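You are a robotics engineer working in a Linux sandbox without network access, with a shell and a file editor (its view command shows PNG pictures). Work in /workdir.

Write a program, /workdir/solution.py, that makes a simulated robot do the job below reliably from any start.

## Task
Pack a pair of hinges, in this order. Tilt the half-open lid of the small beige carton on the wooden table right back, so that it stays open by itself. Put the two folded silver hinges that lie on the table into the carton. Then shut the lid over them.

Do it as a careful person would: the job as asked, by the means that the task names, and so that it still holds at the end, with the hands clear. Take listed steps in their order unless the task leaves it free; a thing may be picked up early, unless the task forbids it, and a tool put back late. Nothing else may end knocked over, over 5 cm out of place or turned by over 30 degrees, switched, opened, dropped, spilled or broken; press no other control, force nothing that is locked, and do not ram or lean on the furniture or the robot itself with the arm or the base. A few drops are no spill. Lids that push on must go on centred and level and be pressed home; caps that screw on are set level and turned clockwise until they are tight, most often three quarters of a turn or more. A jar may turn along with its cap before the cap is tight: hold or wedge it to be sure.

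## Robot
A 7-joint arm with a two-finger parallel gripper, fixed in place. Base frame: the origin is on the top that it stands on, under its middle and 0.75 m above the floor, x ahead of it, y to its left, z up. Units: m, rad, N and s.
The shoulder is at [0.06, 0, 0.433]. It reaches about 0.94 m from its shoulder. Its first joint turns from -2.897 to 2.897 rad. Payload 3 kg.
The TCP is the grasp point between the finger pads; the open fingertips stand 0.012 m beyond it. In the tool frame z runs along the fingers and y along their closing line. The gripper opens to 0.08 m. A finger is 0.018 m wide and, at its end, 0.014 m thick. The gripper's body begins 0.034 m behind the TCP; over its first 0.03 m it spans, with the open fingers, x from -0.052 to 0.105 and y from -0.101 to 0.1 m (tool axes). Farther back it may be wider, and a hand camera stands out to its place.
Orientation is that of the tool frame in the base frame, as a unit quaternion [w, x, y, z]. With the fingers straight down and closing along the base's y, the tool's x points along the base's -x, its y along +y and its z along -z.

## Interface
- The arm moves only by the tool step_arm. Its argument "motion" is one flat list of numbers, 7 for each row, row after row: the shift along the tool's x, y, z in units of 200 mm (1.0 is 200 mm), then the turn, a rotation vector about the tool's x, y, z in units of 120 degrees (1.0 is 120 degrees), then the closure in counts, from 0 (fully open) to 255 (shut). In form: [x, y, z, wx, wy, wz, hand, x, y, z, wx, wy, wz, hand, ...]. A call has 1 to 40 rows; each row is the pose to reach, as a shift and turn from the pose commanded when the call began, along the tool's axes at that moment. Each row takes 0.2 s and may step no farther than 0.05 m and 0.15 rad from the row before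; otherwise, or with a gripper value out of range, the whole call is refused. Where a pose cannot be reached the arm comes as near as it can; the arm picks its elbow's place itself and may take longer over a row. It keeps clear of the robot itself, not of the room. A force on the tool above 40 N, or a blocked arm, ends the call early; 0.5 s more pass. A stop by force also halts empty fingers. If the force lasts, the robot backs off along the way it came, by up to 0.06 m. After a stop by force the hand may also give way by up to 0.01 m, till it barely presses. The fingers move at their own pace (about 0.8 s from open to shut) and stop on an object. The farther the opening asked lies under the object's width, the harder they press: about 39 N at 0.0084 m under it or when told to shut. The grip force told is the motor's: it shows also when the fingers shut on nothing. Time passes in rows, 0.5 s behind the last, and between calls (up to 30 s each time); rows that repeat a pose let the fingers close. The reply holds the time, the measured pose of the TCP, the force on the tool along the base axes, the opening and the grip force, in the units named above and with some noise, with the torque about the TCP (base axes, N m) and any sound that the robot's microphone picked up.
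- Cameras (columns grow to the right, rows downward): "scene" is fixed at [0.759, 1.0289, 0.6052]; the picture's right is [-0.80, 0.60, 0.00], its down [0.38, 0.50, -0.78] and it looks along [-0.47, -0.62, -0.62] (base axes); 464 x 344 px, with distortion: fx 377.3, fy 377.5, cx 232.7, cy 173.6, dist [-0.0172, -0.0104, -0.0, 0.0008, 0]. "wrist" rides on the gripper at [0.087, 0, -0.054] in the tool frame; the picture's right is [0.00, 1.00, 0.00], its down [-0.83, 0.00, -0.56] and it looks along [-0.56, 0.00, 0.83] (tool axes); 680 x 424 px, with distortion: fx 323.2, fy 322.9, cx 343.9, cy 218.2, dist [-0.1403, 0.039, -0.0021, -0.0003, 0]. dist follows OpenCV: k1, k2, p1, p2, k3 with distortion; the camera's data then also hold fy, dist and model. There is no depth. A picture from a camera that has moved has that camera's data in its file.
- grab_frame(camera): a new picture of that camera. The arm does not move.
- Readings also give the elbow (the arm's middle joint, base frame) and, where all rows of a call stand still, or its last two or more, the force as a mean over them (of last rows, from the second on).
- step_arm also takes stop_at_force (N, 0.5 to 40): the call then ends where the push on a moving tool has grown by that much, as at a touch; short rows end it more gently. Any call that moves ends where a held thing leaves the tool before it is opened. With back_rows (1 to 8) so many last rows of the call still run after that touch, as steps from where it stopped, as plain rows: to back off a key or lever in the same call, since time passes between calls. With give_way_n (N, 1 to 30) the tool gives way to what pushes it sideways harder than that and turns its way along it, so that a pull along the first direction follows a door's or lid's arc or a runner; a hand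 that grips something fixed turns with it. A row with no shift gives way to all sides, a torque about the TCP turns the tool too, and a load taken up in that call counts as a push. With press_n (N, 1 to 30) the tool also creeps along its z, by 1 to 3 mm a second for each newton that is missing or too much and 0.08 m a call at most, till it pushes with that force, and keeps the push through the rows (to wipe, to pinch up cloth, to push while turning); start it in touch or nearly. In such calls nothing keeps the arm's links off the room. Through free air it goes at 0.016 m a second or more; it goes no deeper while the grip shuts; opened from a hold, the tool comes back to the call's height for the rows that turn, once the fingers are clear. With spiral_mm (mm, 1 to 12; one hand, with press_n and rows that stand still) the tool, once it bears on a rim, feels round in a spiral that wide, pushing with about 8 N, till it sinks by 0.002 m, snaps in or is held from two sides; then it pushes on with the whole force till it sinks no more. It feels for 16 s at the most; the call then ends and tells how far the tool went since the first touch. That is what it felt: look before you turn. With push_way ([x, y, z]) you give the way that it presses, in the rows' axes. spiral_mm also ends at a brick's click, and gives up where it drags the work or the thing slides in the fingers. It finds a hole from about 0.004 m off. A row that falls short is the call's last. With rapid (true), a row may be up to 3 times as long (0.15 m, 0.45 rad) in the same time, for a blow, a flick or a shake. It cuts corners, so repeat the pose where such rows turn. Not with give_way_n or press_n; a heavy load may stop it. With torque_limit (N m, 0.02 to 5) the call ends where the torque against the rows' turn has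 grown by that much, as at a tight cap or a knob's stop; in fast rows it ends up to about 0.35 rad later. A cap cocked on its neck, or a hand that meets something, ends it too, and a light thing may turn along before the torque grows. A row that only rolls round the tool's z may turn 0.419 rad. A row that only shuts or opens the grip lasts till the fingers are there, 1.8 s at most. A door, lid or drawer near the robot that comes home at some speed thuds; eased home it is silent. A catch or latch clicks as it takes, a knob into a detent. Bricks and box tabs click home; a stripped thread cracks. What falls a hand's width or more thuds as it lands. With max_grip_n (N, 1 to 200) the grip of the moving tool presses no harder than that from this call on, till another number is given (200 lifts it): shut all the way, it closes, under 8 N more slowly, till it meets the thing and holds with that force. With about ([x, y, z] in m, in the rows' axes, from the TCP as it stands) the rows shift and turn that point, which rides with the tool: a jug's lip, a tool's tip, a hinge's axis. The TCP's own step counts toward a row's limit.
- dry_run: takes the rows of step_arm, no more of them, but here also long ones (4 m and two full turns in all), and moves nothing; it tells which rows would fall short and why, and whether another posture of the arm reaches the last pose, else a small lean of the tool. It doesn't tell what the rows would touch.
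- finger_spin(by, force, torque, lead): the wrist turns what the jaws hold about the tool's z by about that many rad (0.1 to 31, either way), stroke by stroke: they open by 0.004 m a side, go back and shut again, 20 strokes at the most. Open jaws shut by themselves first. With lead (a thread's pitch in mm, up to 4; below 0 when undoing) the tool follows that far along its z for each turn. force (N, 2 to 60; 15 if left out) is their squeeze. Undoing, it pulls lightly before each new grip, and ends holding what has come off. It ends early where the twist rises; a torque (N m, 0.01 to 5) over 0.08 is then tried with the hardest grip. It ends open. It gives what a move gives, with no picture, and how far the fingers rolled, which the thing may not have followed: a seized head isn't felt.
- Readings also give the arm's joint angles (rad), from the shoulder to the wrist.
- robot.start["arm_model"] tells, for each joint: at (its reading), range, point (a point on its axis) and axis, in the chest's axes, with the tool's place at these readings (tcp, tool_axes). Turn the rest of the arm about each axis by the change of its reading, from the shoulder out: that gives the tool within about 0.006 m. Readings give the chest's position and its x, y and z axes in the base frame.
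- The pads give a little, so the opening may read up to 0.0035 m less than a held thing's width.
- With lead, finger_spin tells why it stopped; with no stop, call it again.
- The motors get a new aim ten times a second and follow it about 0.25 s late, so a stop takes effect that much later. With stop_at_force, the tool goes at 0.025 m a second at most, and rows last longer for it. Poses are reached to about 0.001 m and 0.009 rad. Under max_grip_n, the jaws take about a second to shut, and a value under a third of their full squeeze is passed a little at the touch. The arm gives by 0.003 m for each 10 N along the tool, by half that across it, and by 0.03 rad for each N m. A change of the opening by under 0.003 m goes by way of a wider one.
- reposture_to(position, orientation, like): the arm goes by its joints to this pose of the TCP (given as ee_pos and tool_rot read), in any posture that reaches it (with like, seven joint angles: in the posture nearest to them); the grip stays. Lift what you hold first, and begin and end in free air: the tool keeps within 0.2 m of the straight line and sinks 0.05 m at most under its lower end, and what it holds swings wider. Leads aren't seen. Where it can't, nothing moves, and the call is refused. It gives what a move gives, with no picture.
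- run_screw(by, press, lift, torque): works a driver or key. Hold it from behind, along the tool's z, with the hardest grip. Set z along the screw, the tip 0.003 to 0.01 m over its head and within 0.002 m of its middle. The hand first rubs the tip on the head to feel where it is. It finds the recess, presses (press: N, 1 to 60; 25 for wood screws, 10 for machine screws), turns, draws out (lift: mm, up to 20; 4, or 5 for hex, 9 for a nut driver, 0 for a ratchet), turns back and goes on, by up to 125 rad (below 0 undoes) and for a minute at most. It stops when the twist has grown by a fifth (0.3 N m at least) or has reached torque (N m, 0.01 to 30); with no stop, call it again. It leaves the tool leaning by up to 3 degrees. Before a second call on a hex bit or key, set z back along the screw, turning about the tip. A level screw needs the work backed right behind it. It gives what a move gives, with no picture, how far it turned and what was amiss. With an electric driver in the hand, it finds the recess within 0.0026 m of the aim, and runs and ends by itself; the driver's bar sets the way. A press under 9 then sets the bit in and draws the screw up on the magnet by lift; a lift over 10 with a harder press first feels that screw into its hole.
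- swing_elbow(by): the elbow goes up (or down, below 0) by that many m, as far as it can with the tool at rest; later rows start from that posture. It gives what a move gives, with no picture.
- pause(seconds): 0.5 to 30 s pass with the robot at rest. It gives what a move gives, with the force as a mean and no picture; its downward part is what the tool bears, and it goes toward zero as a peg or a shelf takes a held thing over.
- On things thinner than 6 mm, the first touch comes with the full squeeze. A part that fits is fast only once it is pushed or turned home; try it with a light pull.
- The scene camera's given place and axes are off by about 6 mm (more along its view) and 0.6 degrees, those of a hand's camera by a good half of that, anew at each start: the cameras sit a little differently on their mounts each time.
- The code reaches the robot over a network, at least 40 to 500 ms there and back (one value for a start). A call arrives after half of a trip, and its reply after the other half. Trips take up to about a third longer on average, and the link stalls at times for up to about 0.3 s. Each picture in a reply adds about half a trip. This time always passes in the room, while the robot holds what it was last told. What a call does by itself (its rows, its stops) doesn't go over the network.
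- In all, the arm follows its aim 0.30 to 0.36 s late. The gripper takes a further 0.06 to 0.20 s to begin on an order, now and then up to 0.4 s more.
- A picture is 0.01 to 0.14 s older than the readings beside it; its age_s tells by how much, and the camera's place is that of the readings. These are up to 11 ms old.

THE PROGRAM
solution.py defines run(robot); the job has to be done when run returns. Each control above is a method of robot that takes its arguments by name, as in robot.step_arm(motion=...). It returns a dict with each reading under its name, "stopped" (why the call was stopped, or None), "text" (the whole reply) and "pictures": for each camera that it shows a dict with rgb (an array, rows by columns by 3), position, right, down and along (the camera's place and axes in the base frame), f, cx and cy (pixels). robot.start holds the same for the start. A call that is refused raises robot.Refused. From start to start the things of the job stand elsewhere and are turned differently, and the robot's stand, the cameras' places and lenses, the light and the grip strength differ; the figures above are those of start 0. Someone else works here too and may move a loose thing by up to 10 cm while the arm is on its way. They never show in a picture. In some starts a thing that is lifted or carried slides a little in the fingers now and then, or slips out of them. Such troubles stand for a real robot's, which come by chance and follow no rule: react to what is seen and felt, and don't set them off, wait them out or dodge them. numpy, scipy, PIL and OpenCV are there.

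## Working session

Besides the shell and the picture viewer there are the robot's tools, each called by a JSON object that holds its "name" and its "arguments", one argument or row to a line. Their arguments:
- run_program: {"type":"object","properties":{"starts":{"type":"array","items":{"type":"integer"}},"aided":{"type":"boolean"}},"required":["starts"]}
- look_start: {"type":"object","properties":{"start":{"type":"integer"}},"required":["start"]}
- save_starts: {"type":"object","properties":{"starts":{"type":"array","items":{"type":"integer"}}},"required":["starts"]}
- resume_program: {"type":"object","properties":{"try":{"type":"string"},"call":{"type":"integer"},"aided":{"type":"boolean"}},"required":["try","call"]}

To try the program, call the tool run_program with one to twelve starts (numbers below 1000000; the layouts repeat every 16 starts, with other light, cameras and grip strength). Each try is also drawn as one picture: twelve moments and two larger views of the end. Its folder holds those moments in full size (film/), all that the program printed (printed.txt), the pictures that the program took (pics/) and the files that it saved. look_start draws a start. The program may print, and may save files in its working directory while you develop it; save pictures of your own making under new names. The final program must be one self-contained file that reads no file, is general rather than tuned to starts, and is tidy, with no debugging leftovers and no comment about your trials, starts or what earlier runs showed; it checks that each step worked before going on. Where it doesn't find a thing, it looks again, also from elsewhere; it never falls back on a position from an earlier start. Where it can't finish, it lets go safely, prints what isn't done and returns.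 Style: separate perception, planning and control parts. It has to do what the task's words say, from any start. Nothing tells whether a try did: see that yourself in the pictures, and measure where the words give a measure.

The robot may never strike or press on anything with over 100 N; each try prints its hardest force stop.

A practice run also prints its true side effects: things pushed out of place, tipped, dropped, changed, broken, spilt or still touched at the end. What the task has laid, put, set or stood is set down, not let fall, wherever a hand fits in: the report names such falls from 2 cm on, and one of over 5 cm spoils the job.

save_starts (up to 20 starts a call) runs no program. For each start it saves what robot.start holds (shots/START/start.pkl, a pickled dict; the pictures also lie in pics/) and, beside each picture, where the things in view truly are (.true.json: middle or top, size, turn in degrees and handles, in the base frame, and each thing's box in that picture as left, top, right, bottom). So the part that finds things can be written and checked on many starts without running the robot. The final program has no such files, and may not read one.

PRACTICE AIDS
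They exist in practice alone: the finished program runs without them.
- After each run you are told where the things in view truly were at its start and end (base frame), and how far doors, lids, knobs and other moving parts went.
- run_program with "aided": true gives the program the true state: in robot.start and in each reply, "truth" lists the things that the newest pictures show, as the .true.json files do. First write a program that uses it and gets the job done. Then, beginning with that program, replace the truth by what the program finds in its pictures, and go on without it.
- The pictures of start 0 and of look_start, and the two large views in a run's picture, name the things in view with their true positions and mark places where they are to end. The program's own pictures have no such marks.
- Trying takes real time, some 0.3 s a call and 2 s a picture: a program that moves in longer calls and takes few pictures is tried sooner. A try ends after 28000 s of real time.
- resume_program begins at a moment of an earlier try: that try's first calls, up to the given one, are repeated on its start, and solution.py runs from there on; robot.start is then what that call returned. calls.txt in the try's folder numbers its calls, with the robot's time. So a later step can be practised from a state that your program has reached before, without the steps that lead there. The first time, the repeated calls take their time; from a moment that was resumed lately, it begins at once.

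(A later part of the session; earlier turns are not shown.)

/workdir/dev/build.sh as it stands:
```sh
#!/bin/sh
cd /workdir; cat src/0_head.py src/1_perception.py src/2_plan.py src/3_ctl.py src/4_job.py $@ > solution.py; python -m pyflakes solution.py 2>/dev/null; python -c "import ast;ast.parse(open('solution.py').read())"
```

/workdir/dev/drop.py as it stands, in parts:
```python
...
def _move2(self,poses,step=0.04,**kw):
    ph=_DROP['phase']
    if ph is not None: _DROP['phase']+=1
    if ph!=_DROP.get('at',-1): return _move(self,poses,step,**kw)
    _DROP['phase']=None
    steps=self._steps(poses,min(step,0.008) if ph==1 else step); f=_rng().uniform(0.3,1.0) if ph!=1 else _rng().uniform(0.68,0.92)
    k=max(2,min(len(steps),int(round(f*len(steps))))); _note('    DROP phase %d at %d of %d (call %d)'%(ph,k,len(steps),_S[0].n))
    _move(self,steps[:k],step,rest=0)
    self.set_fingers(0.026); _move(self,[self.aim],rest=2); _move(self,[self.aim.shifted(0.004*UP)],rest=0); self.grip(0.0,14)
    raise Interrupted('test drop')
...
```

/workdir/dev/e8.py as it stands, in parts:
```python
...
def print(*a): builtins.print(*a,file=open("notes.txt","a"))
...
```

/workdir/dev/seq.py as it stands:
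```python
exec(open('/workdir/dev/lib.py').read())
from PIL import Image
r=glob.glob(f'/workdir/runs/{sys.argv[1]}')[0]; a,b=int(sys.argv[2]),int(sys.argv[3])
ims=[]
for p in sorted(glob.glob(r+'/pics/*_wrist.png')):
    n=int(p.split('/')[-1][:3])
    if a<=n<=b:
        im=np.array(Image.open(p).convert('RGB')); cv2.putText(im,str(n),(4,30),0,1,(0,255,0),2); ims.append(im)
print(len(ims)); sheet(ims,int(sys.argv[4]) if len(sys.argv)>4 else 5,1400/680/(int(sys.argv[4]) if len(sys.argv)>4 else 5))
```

View /workdir/dev/ends.png

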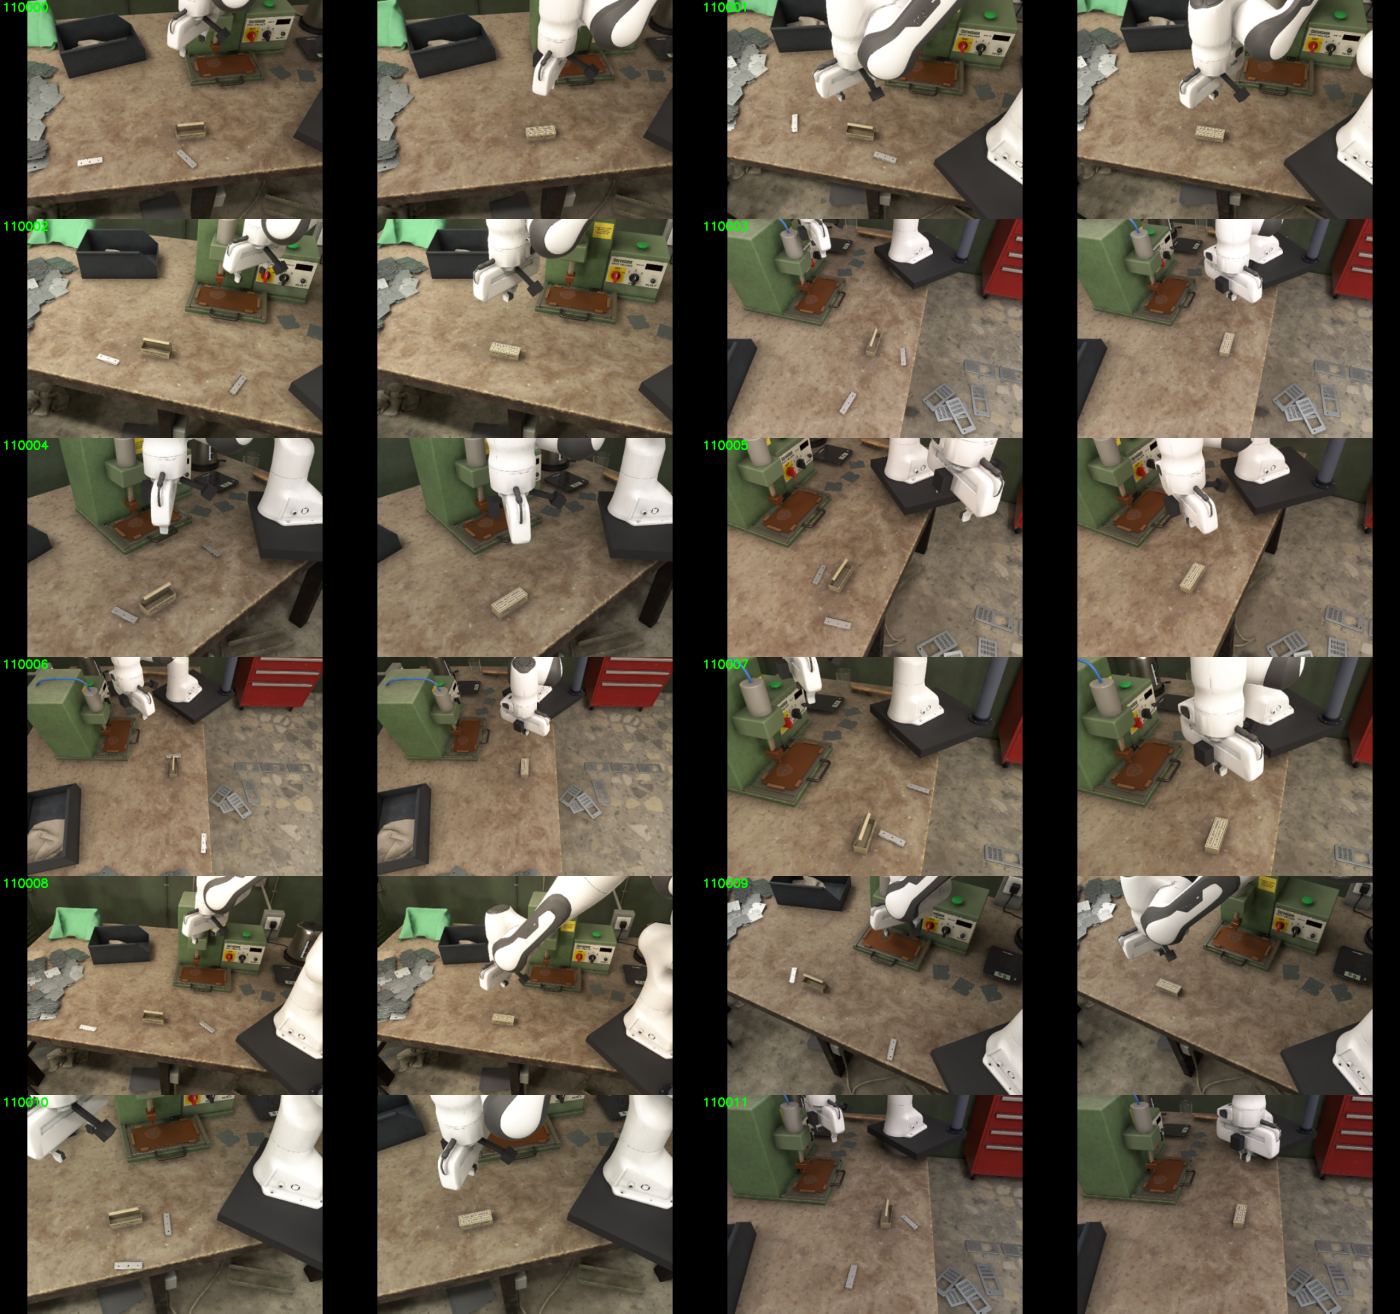

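View /workdir/dev/m.png

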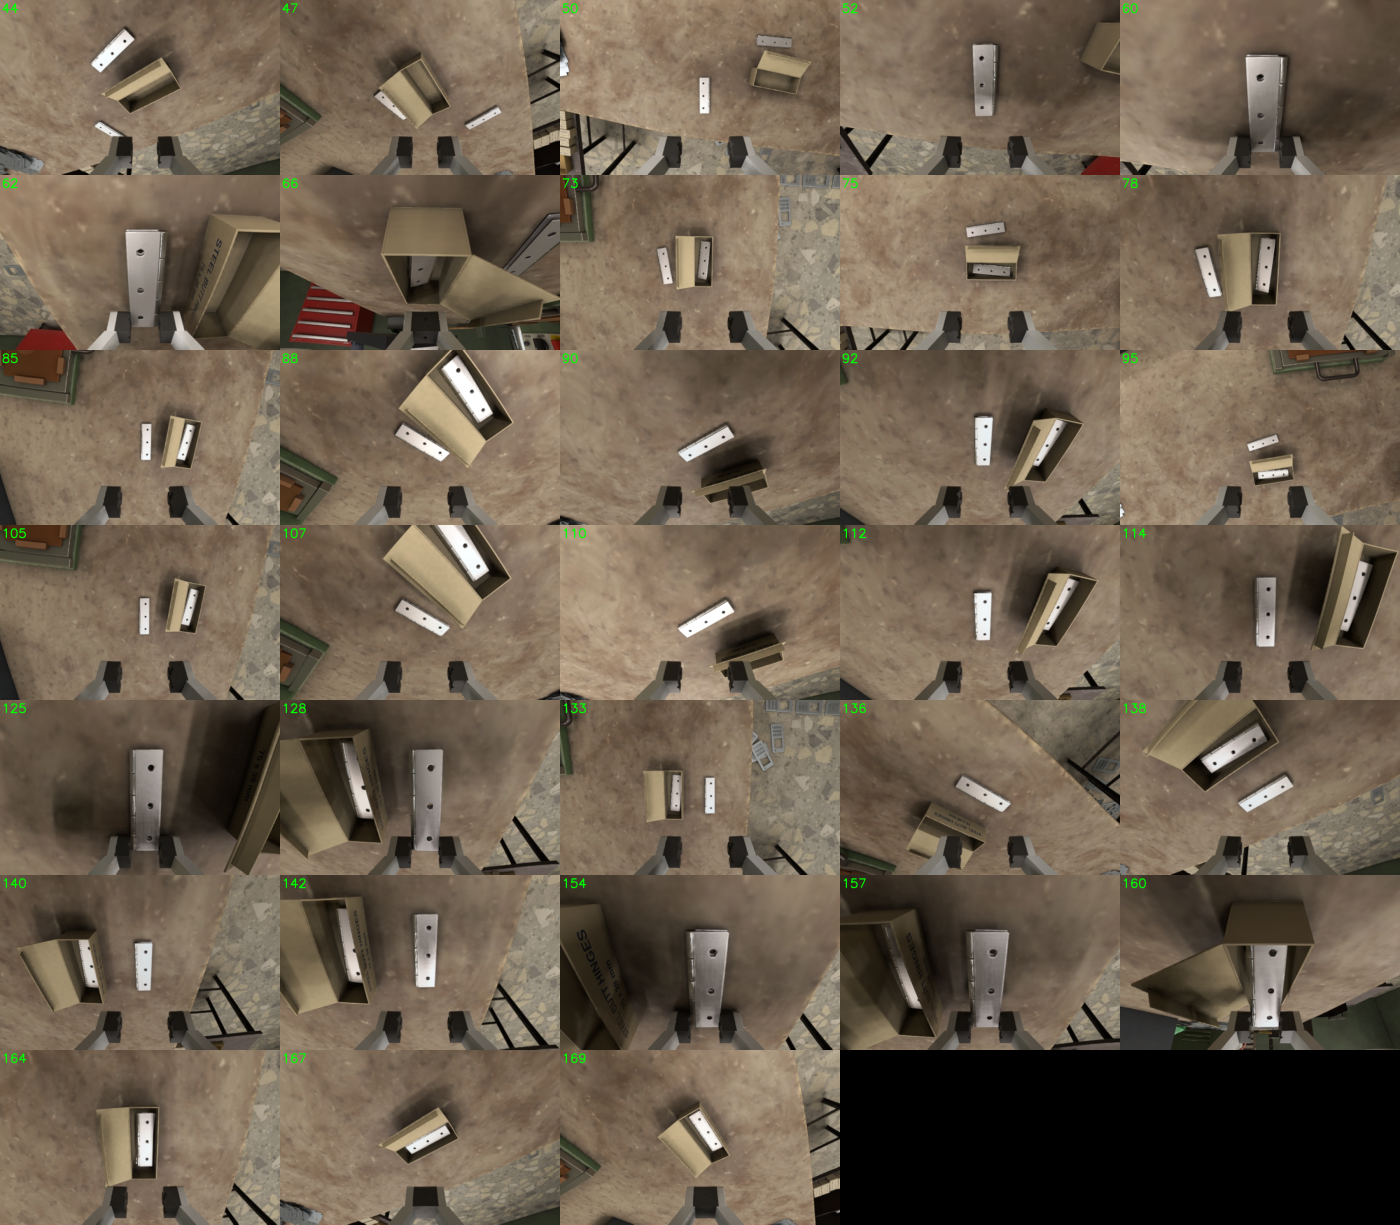

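```bash
cd /workdir; python dev/seq.py 050_start110003 55 130; cp dev/m.png dev/m1.png; python dev/seq.py 050_start110009 55 140; cp dev/m.png dev/m2.png; grep -l "left the fingers" runs/0[34]*/printed.txt; echo; grep -l "left the tool" runs/0[34]*/printed.txt
```

```text
17
19
runs/030_start8/printed.txt
runs/032_start119/printed.txt
runs/034_start1008/printed.txt
runs/039_start2011/printed.txt
runs/039_start40121/printed.txt
runs/047_start100001/printed.txt

runs/030_start4/printed.txt
runs/031_start1/printed.txt
runs/040_start40121/printed.txt
runs/041_start50001/printed.txt
runs/042_start60020/printed.txt
runs/044_start80009/printed.txt
runs/046_start80009/printed.txt
```

View /workdir/dev/m1.png

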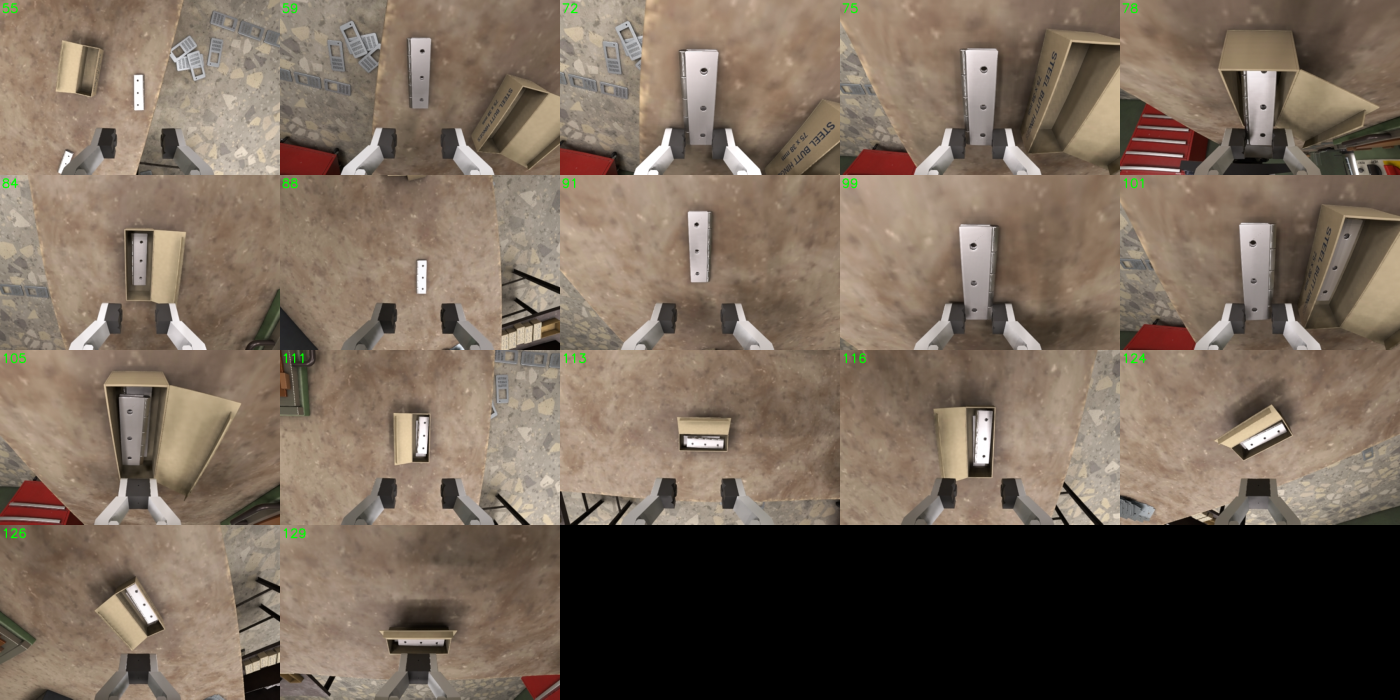

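View /workdir/dev/m2.png

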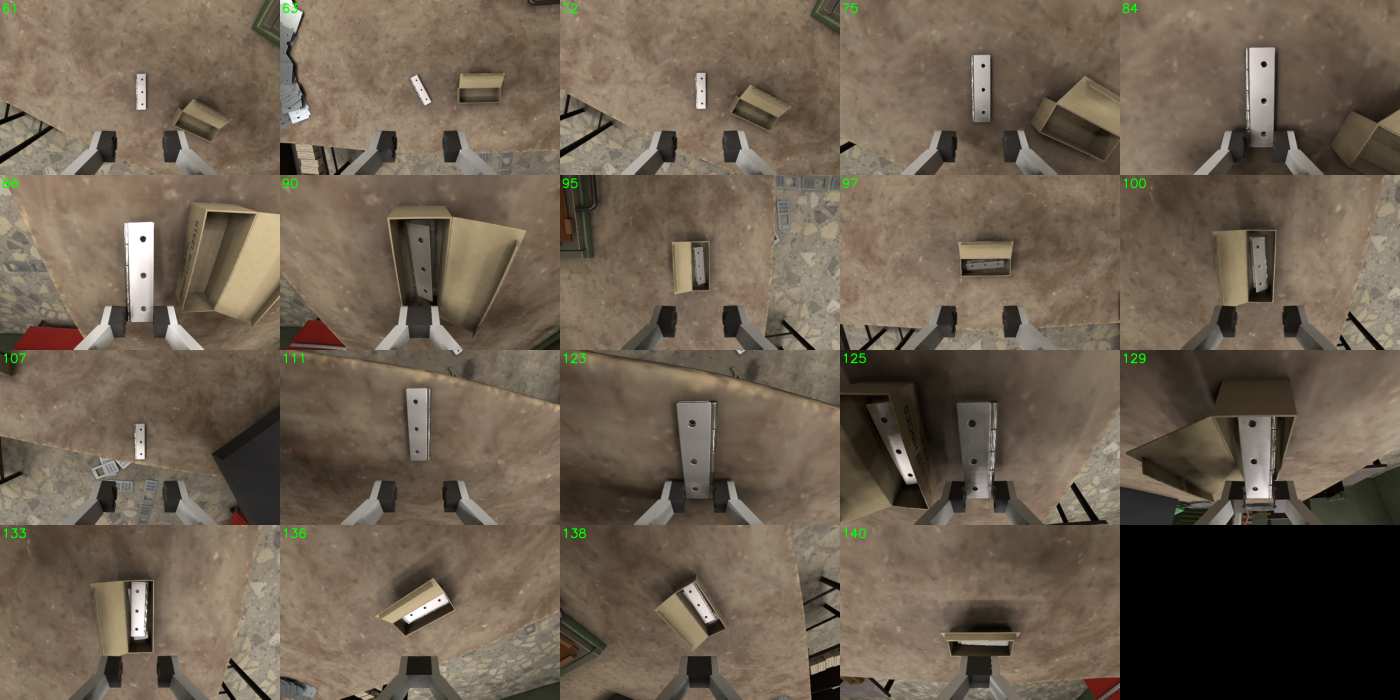

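```bash
cd /workdir; sed -n 74,88p runs/050_start110003/calls.txt; echo; sed -n 62,78p runs/050_start110009/calls.txt; cat > solution.py <<'E'
def run(robot):
    print(robot.start["text"][:900])
E
```

```text
74 187.4 s step_arm
75 187.8 s grab_frame
76 193.0 s step_arm
77 193.4 s grab_frame
78 197.8 s step_arm
79 199.5 s step_arm
80 199.9 s grab_frame
81 202.2 s step_arm
82 204.0 s step_arm
83 210.4 s step_arm
84 212.5 s step_arm
85 212.9 s grab_frame
86 217.8 s step_arm
87 218.2 s grab_frame
88 223.2 s step_arm

62 154.2 s step_arm
63 155.6 s step_arm
64 157.0 s step_arm
65 159.8 s step_arm
66 160.0 s grab_frame
67 164.9 s step_arm
68 165.1 s grab_frame
69 169.3 s step_arm
70 172.6 s step_arm
71 172.8 s grab_frame
72 174.5 s step_arm
73 180.6 s step_arm
74 182.4 s step_arm
75 182.6 s grab_frame
76 187.2 s step_arm
77 187.4 s grab_frame
78 192.1 s step_arm
```

{"name": "resume_program", "arguments": {
  "try": "050_start110005",
  "call": 49
}}

```text
start 110005: the program ran to its end; ended at 125 s after 0 calls; force stops 0; side effects: tray hinge is still touched; tray hinge leaf is still touched; picture: runs/051_start110005/film.png
truly, at the start (base frame, m): carton lid middle [0.431, 0.347, 0.045], turned to 65.0 degrees (shut 0.0, open 150.0); butt hinge middle [0.476, 0.49, 0.003], turned -125.0 degrees; hinge carton top [0.424, 0.354, 0.001], turned -135.0 degrees; butt hinge middle [0.488, 0.308, 0.003], turned -37.0 degrees; hinge carton middle [0.424, 0.354, 0.014], turned -135.0 degrees; hinge leaf middle [0.477, 0.492, 0.005], turned to 180.0 degrees (shut 180.0, open 0.0)
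truly, at the end (base frame, m): carton lid middle [0.444, 0.335, 0.037], turned to 150.0 degrees (shut 0.0, open 150.0); butt hinge middle [0.427, 0.36, 0.025], turned -45.0 degrees; hinge carton top [0.42, 0.36, 0.001], turned -136.0 degrees; butt hinge middle [0.488, 0.308, 0.003], turned -37.0 degrees; hinge leaf middle [0.427, 0.362, 0.027], turned to 177.8 degrees (shut 180.0, open 0.0); hinge carton middle [0.42, 0.36, 0.014], turned -136.0 degrees; hinge leaf middle [0.486, 0.309, 0.005], turned to 180.0 degrees (shut 180.0, open 0.0); welding shuttle middle [0.507, 0.002, 0.028], slid to 0.0 (shut 0.0, open 0.105); twin electrodes middle [0.561, 0.005, 0.135], slid to -0.0 (shut 0.0, open 0.031)
truly, parts that move: carton lid turns from 0 (shut) to 150 (open) degrees: 65 at the start, 63.2 to 150 on the way, 150 at the end; hinge leaf turns from 180 (shut) to 0 (open) degrees: 180 at the start, 180 to 180 on the way, 180 at the end; twin electrodes slides from 0 (shut) to 31 (open) mm: -0 at the start, -0 to -0 on the way, -0 at the end; hinge leaf turns from 180 (shut) to 0 (open) degrees: 180 at the start, 180 to 180 on the way, 180 at the end; hinge leaf turns from 180 (shut) to 0 (open) degrees: 180 at the start, 180 to 180 on the way, 180 at the end; welding shuttle slides from 0 (shut) to 105 (open) mm: 0 at the start, 0 to 0 on the way, 0 at the end; hinge leaf turns from 180 (shut) to 0 (open) degrees: 180 at the start, 180 to 180 on the way, 180 at the end; hinge leaf turns from 180 (shut) to 0 (open) degrees: 180 at the start, 180 to 180 on the way, 180 at the end
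time: 125.2
ee_pos: [0.4147, 0.3474, 0.0511]
tool_rot: [0.089, 0.897, 0.369, -0.227]
contact_force: [0.5, -0.5, 0.2]
torque: [0.02, 0.02, 0.02]
gripper_width: 0.021
gripper_force: 11.4
joint angles: [0.103, 1.004, 0.675, 1.876, -0.696, 1.082, -2.712]
elbow: [0.3534, 0.0824, 0.5459]
joints allow a turn about the tool's z of: [5.76, -1.047]
chest position: [-0.0, -0.0002, 0.433]
chest axes: [[1.0, 0.0, 0.0], [0.0, 1.0, 0.0], [0.0, 0.0, 1.0]]
```

```bash
cd /workdir; cp dev/final_candidate.py solution.py; for n in $(ls runs | cut -c1-3 | sort -u | tail -26); do c=$(ls -d runs/${n}_* | wc -l); ok=$(grep -l "Both hinges are in" runs/${n}_*/printed.txt 2>/dev/null | wc -l); r=$(ls -d runs/${n}_* | head -1); echo "$n n=$c ok=$ok truth=$(grep -c '"truth"\|.truth.' $r/solution.py) drop=$(grep -c _DROP $r/solution.py) $(ls -d runs/${n}_* | sed 's/.*start//' | tr '\n' ' ')"; done; cat dev/drop2.py; cat dev/res.py; sed -n 1,80p dev/spy.py
```

```text
026 n=8 ok=8 truth=2 drop=0 32 37 39 41 44 45 48 55 
027 n=1 ok=0 truth=2 drop=0 11 
028 n=1 ok=0 truth=2 drop=0 4 
029 n=1 ok=0 truth=2 drop=0 1 
030 n=6 ok=2 truth=2 drop=0 1 11 15 4 6 8 
031 n=7 ok=7 truth=2 drop=0 1 10 11 12 15 4 8 
032 n=12 ok=12 truth=2 drop=0 112 113 114 115 116 117 118 119 120 121 122 123 
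033 n=4 ok=2 truth=2 drop=0 10 12 7 9 
034 n=12 ok=12 truth=0 drop=0 1004 1005 1006 1007 1008 1009 1010 1011 1012 1013 1014 1015 
035 n=1 ok=0 truth=0 drop=0 1010 
036 n=1 ok=0 truth=0 drop=0 1010 
037 n=1 ok=0 truth=0 drop=0 1010 
038 n=1 ok=0 truth=0 drop=0 1010 
039 n=12 ok=11 truth=0 drop=0 2008 2009 2010 2011 40120 40121 40122 40123 777001 777002 777003 777004 
040 n=1 ok=1 truth=2 drop=0 40121 
041 n=12 ok=12 truth=2 drop=0 50000 50001 50002 50003 50004 50005 50006 50007 50008 50009 50025 50041 
042 n=12 ok=11 truth=2 drop=0 50004 60004 60007 60010 60011 60012 60013 60014 60015 60020 60023 60028 
043 n=12 ok=12 truth=2 drop=0 60028 70000 70001 70002 70003 70005 70006 70008 70009 70012 70014 70015 
044 n=12 ok=11 truth=2 drop=0 70000 70008 70012 80001 80004 80005 80007 80009 80010 80011 80013 80014 
045 n=12 ok=12 truth=0 drop=0 80009 90000 90002 90003 90005 90006 90008 90009 90012 90013 90015 90025 
046 n=1 ok=0 truth=2 drop=0 80009 
047 n=12 ok=10 truth=2 drop=9 100000 100001 100002 100003 100004 100005 100006 100008 100009 100011 100012 100015 
048 n=1 ok=0 truth=2 drop=0 100005 
049 n=1 ok=0 truth=2 drop=0 100011 
050 n=12 ok=12 truth=0 drop=0 110000 110001 110002 110003 110004 110005 110006 110007 110008 110009 110010 110011 
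051 n=1 ok=0 truth=0 drop=0 110005 


import random as _random
_DROP=dict(n=0,phase=None)
def _rng():
    if 'rng' not in _DROP: _DROP['rng']=_random.Random(int(_S[0].start['pictures']['wrist']['rgb'].sum())); _DROP['which']=_DROP['rng'].choice([1,2,2]); _DROP['at']=_DROP['rng'].choice(_PHASES)
    return _DROP['rng']
_PHASES=[0,0,1]
_lay=Job.lay_in
def _lay_in(self,markings):
    _rng(); _DROP['n']+=1; _DROP['phase']=0 if _DROP['n']==_DROP['which'] else None
    try: return _lay(self,markings)
    finally: _DROP['phase']=None
Job.lay_in=_lay_in
_move=Arm.move
def _move2(self,poses,step=0.04,**kw):
    ph=_DROP['phase']
    if ph is not None: _DROP['phase']+=1
    if ph!=_DROP.get('at',-1): return _move(self,poses,step,**kw)
    _DROP['phase']=None
    steps=self._steps(poses,min(step,0.008) if ph==1 else step); f=_rng().uniform(0.3,1.0) if ph!=1 else _rng().uniform(0.3,0.8)
    k=max(2,min(len(steps),int(round(f*len(steps))))); _note('    DROP phase %d at %d of %d (call %d)'%(ph,k,len(steps),_S[0].n))
    _move(self,steps[:k]+([steps[k-1].shifted(_rng().uniform(0.005,0.025)*UP)] if ph==0 else []),step,rest=0)
    self.set_fingers(0.026); _move(self,[self.aim],rest=2); _move(self,[self.aim.shifted(0.004*UP)],rest=0); self.grip(0.0,14)
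    raise Interrupted('test drop')
Arm.move=_move2
import sys,glob,pickle,re,numpy as np
# one line per try of a run: events and the end state
for r in sorted(glob.glob(f'/workdir/runs/{sys.argv[1]}_*'),key=lambda r:int(r.split('start')[-1])):
    N=open(r+'/notes.txt').read(); ev=re.findall(r'^(\w+)  \(call (\d+), t=(\d+)',N,re.M)
    short=dict(find_carton='F',swing_lid='sw',press_lid='pr',shut_lid='SH',sight_hinge='s',pick='P',lay_in='L',release='R',let_go='lg')
    print(r.split('/')[-1],' '.join(short.get(e[0],e[0]+e[1]) for e in ev),'t',ev[-1][2],[ (m[0],m[1][:60]) for m in re.findall(r'! call (\d+) (.*)',N) if 'changed by' not in m[1]][:6],open(r+'/printed.txt').read().replace('\n',' ')[:200].replace('Both hinges are in the carton and its lid is shut.','OK'))


import pickle as _pickle, time as _time, builtins as _b
_LOG=[]
def _note(*a): _b.print(*a,file=open('notes.txt','a'))
def _fmt(x):
    if isinstance(x,Carton): return 'C(%.4f,%.4f,%.1f,lid %.1f)'%(x.x,x.y,np.degrees(x.yaw)%360,np.degrees(x.lid))
    if isinstance(x,Hinge): return 'H(%.4f,%.4f,%.1f%s)'%(x.x,x.y,np.degrees(x.yaw)%180,(' gape %.0f roof %d'%(np.degrees(x.gape),x.roof)) if x.gape or x.roof else '')
    if isinstance(x,Pose): return 'P(%.4f,%.4f,%.4f p%.0f)'%(*x.place,np.degrees(np.arcsin(x.axes[2,0])))
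    if isinstance(x,(tuple,list)): return '['+' '.join(_fmt(y) for y in x[:6])+']'
    if isinstance(x,(float,np.floating)): return '%.3g'%x
    if isinstance(x,np.ndarray): return str(np.round(x*1000,1))
    return str(x) if x is None or isinstance(x,(bool,int,np.bool_)) else type(x).__name__
class _Spy:
    def __init__(s,r): s.r=r; s.start=r.start; s.Refused=r.Refused; s.last=r.start; s.n=0; _LOG.append(('start',{},r.start))
    def __getattr__(s,k):
        def f(**kw):
            d=getattr(s.r,k)(**kw); s.last=d if 'time' in d else s.last; s.n+=1; _LOG.append((k,kw,d))
            if k=='reposture_to' or 'out of reach' in d['text']: _note('      ! call',s.n,k,d['joint angles'],[l[:150] for l in d['text'].split('\n') if 'out of reach' in l])
            if d.get('stopped'): _note('      ! call',s.n,d['stopped'][:70],d['contact_force'])
            for l in d['text'].split('\n'):
                if 'sound' in l or 'thud' in l: _note('      ! call',s.n,l[:100])
            if k=='grab_frame' and 'truth' in d and kw['camera']=='wrist':
                T=d['truth']; _note('      truth',s.n,[(t['top'][:2],t['yaw']%360-180) for t in T if t['name']=='hinge carton' and 'top' in t],[t['now'] for t in T if t['name']=='carton lid'],[(t['centre'],(t['yaw']+90)%180,t['tilt']) for t in T if t['name']=='butt hinge'],[t['now'] for t in T if t['name']=='hinge leaf' and t['now']<178] or '')
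            return d
        return f
_S=[None]
def _trace(owner,name,pre=False):
    g=getattr(owner,name) if owner else globals()[name]
    def f(*a,**k):
        if pre: _note('%s  (call %d, t=%.0f)'%(name,_S[0].n,_S[0].last['time']))
        r=g(*a,**k)
        if not pre: _note('   ',name,_fmt(r))
        return r
    setattr(owner,name,f) if owner else globals().__setitem__(name,f)
for _n in ('find_carton','swing_lid','press_lid','shut_lid','sight_hinge','fold','squeeze','drag','make_room','pick','lay_in','release','let_go','feel_in_carton','find_hinges'): _trace(Job,_n,True)
for _n in ('hinges_on_table','carton_on_table','mount_error','carton_in','steel_on','pick_choices'): _trace(None,_n) if _n!='pick_choices' else None
_trace(Job,'inspect'); _trace(Markings,'follow'); _trace(Arm,'touch_down'); _trace(Arm,'skim_table')
_run=run
def run(robot):
    _S[0]=_Spy(robot)
    try: _run(_S[0])
    finally: _pickle.dump(_LOG,open('calls.pkl','wb'))
```

```bash
cd /workdir; sed 's/^_PHASES=.*/_PHASES=[0,1,1,2]/; s/uniform(0.68,0.92)/uniform(0.5,1.0)/' dev/drop.py > dev/drop3.py; dev/build.sh dev/spy.py dev/drop3.py
```

```text
(no output)
```

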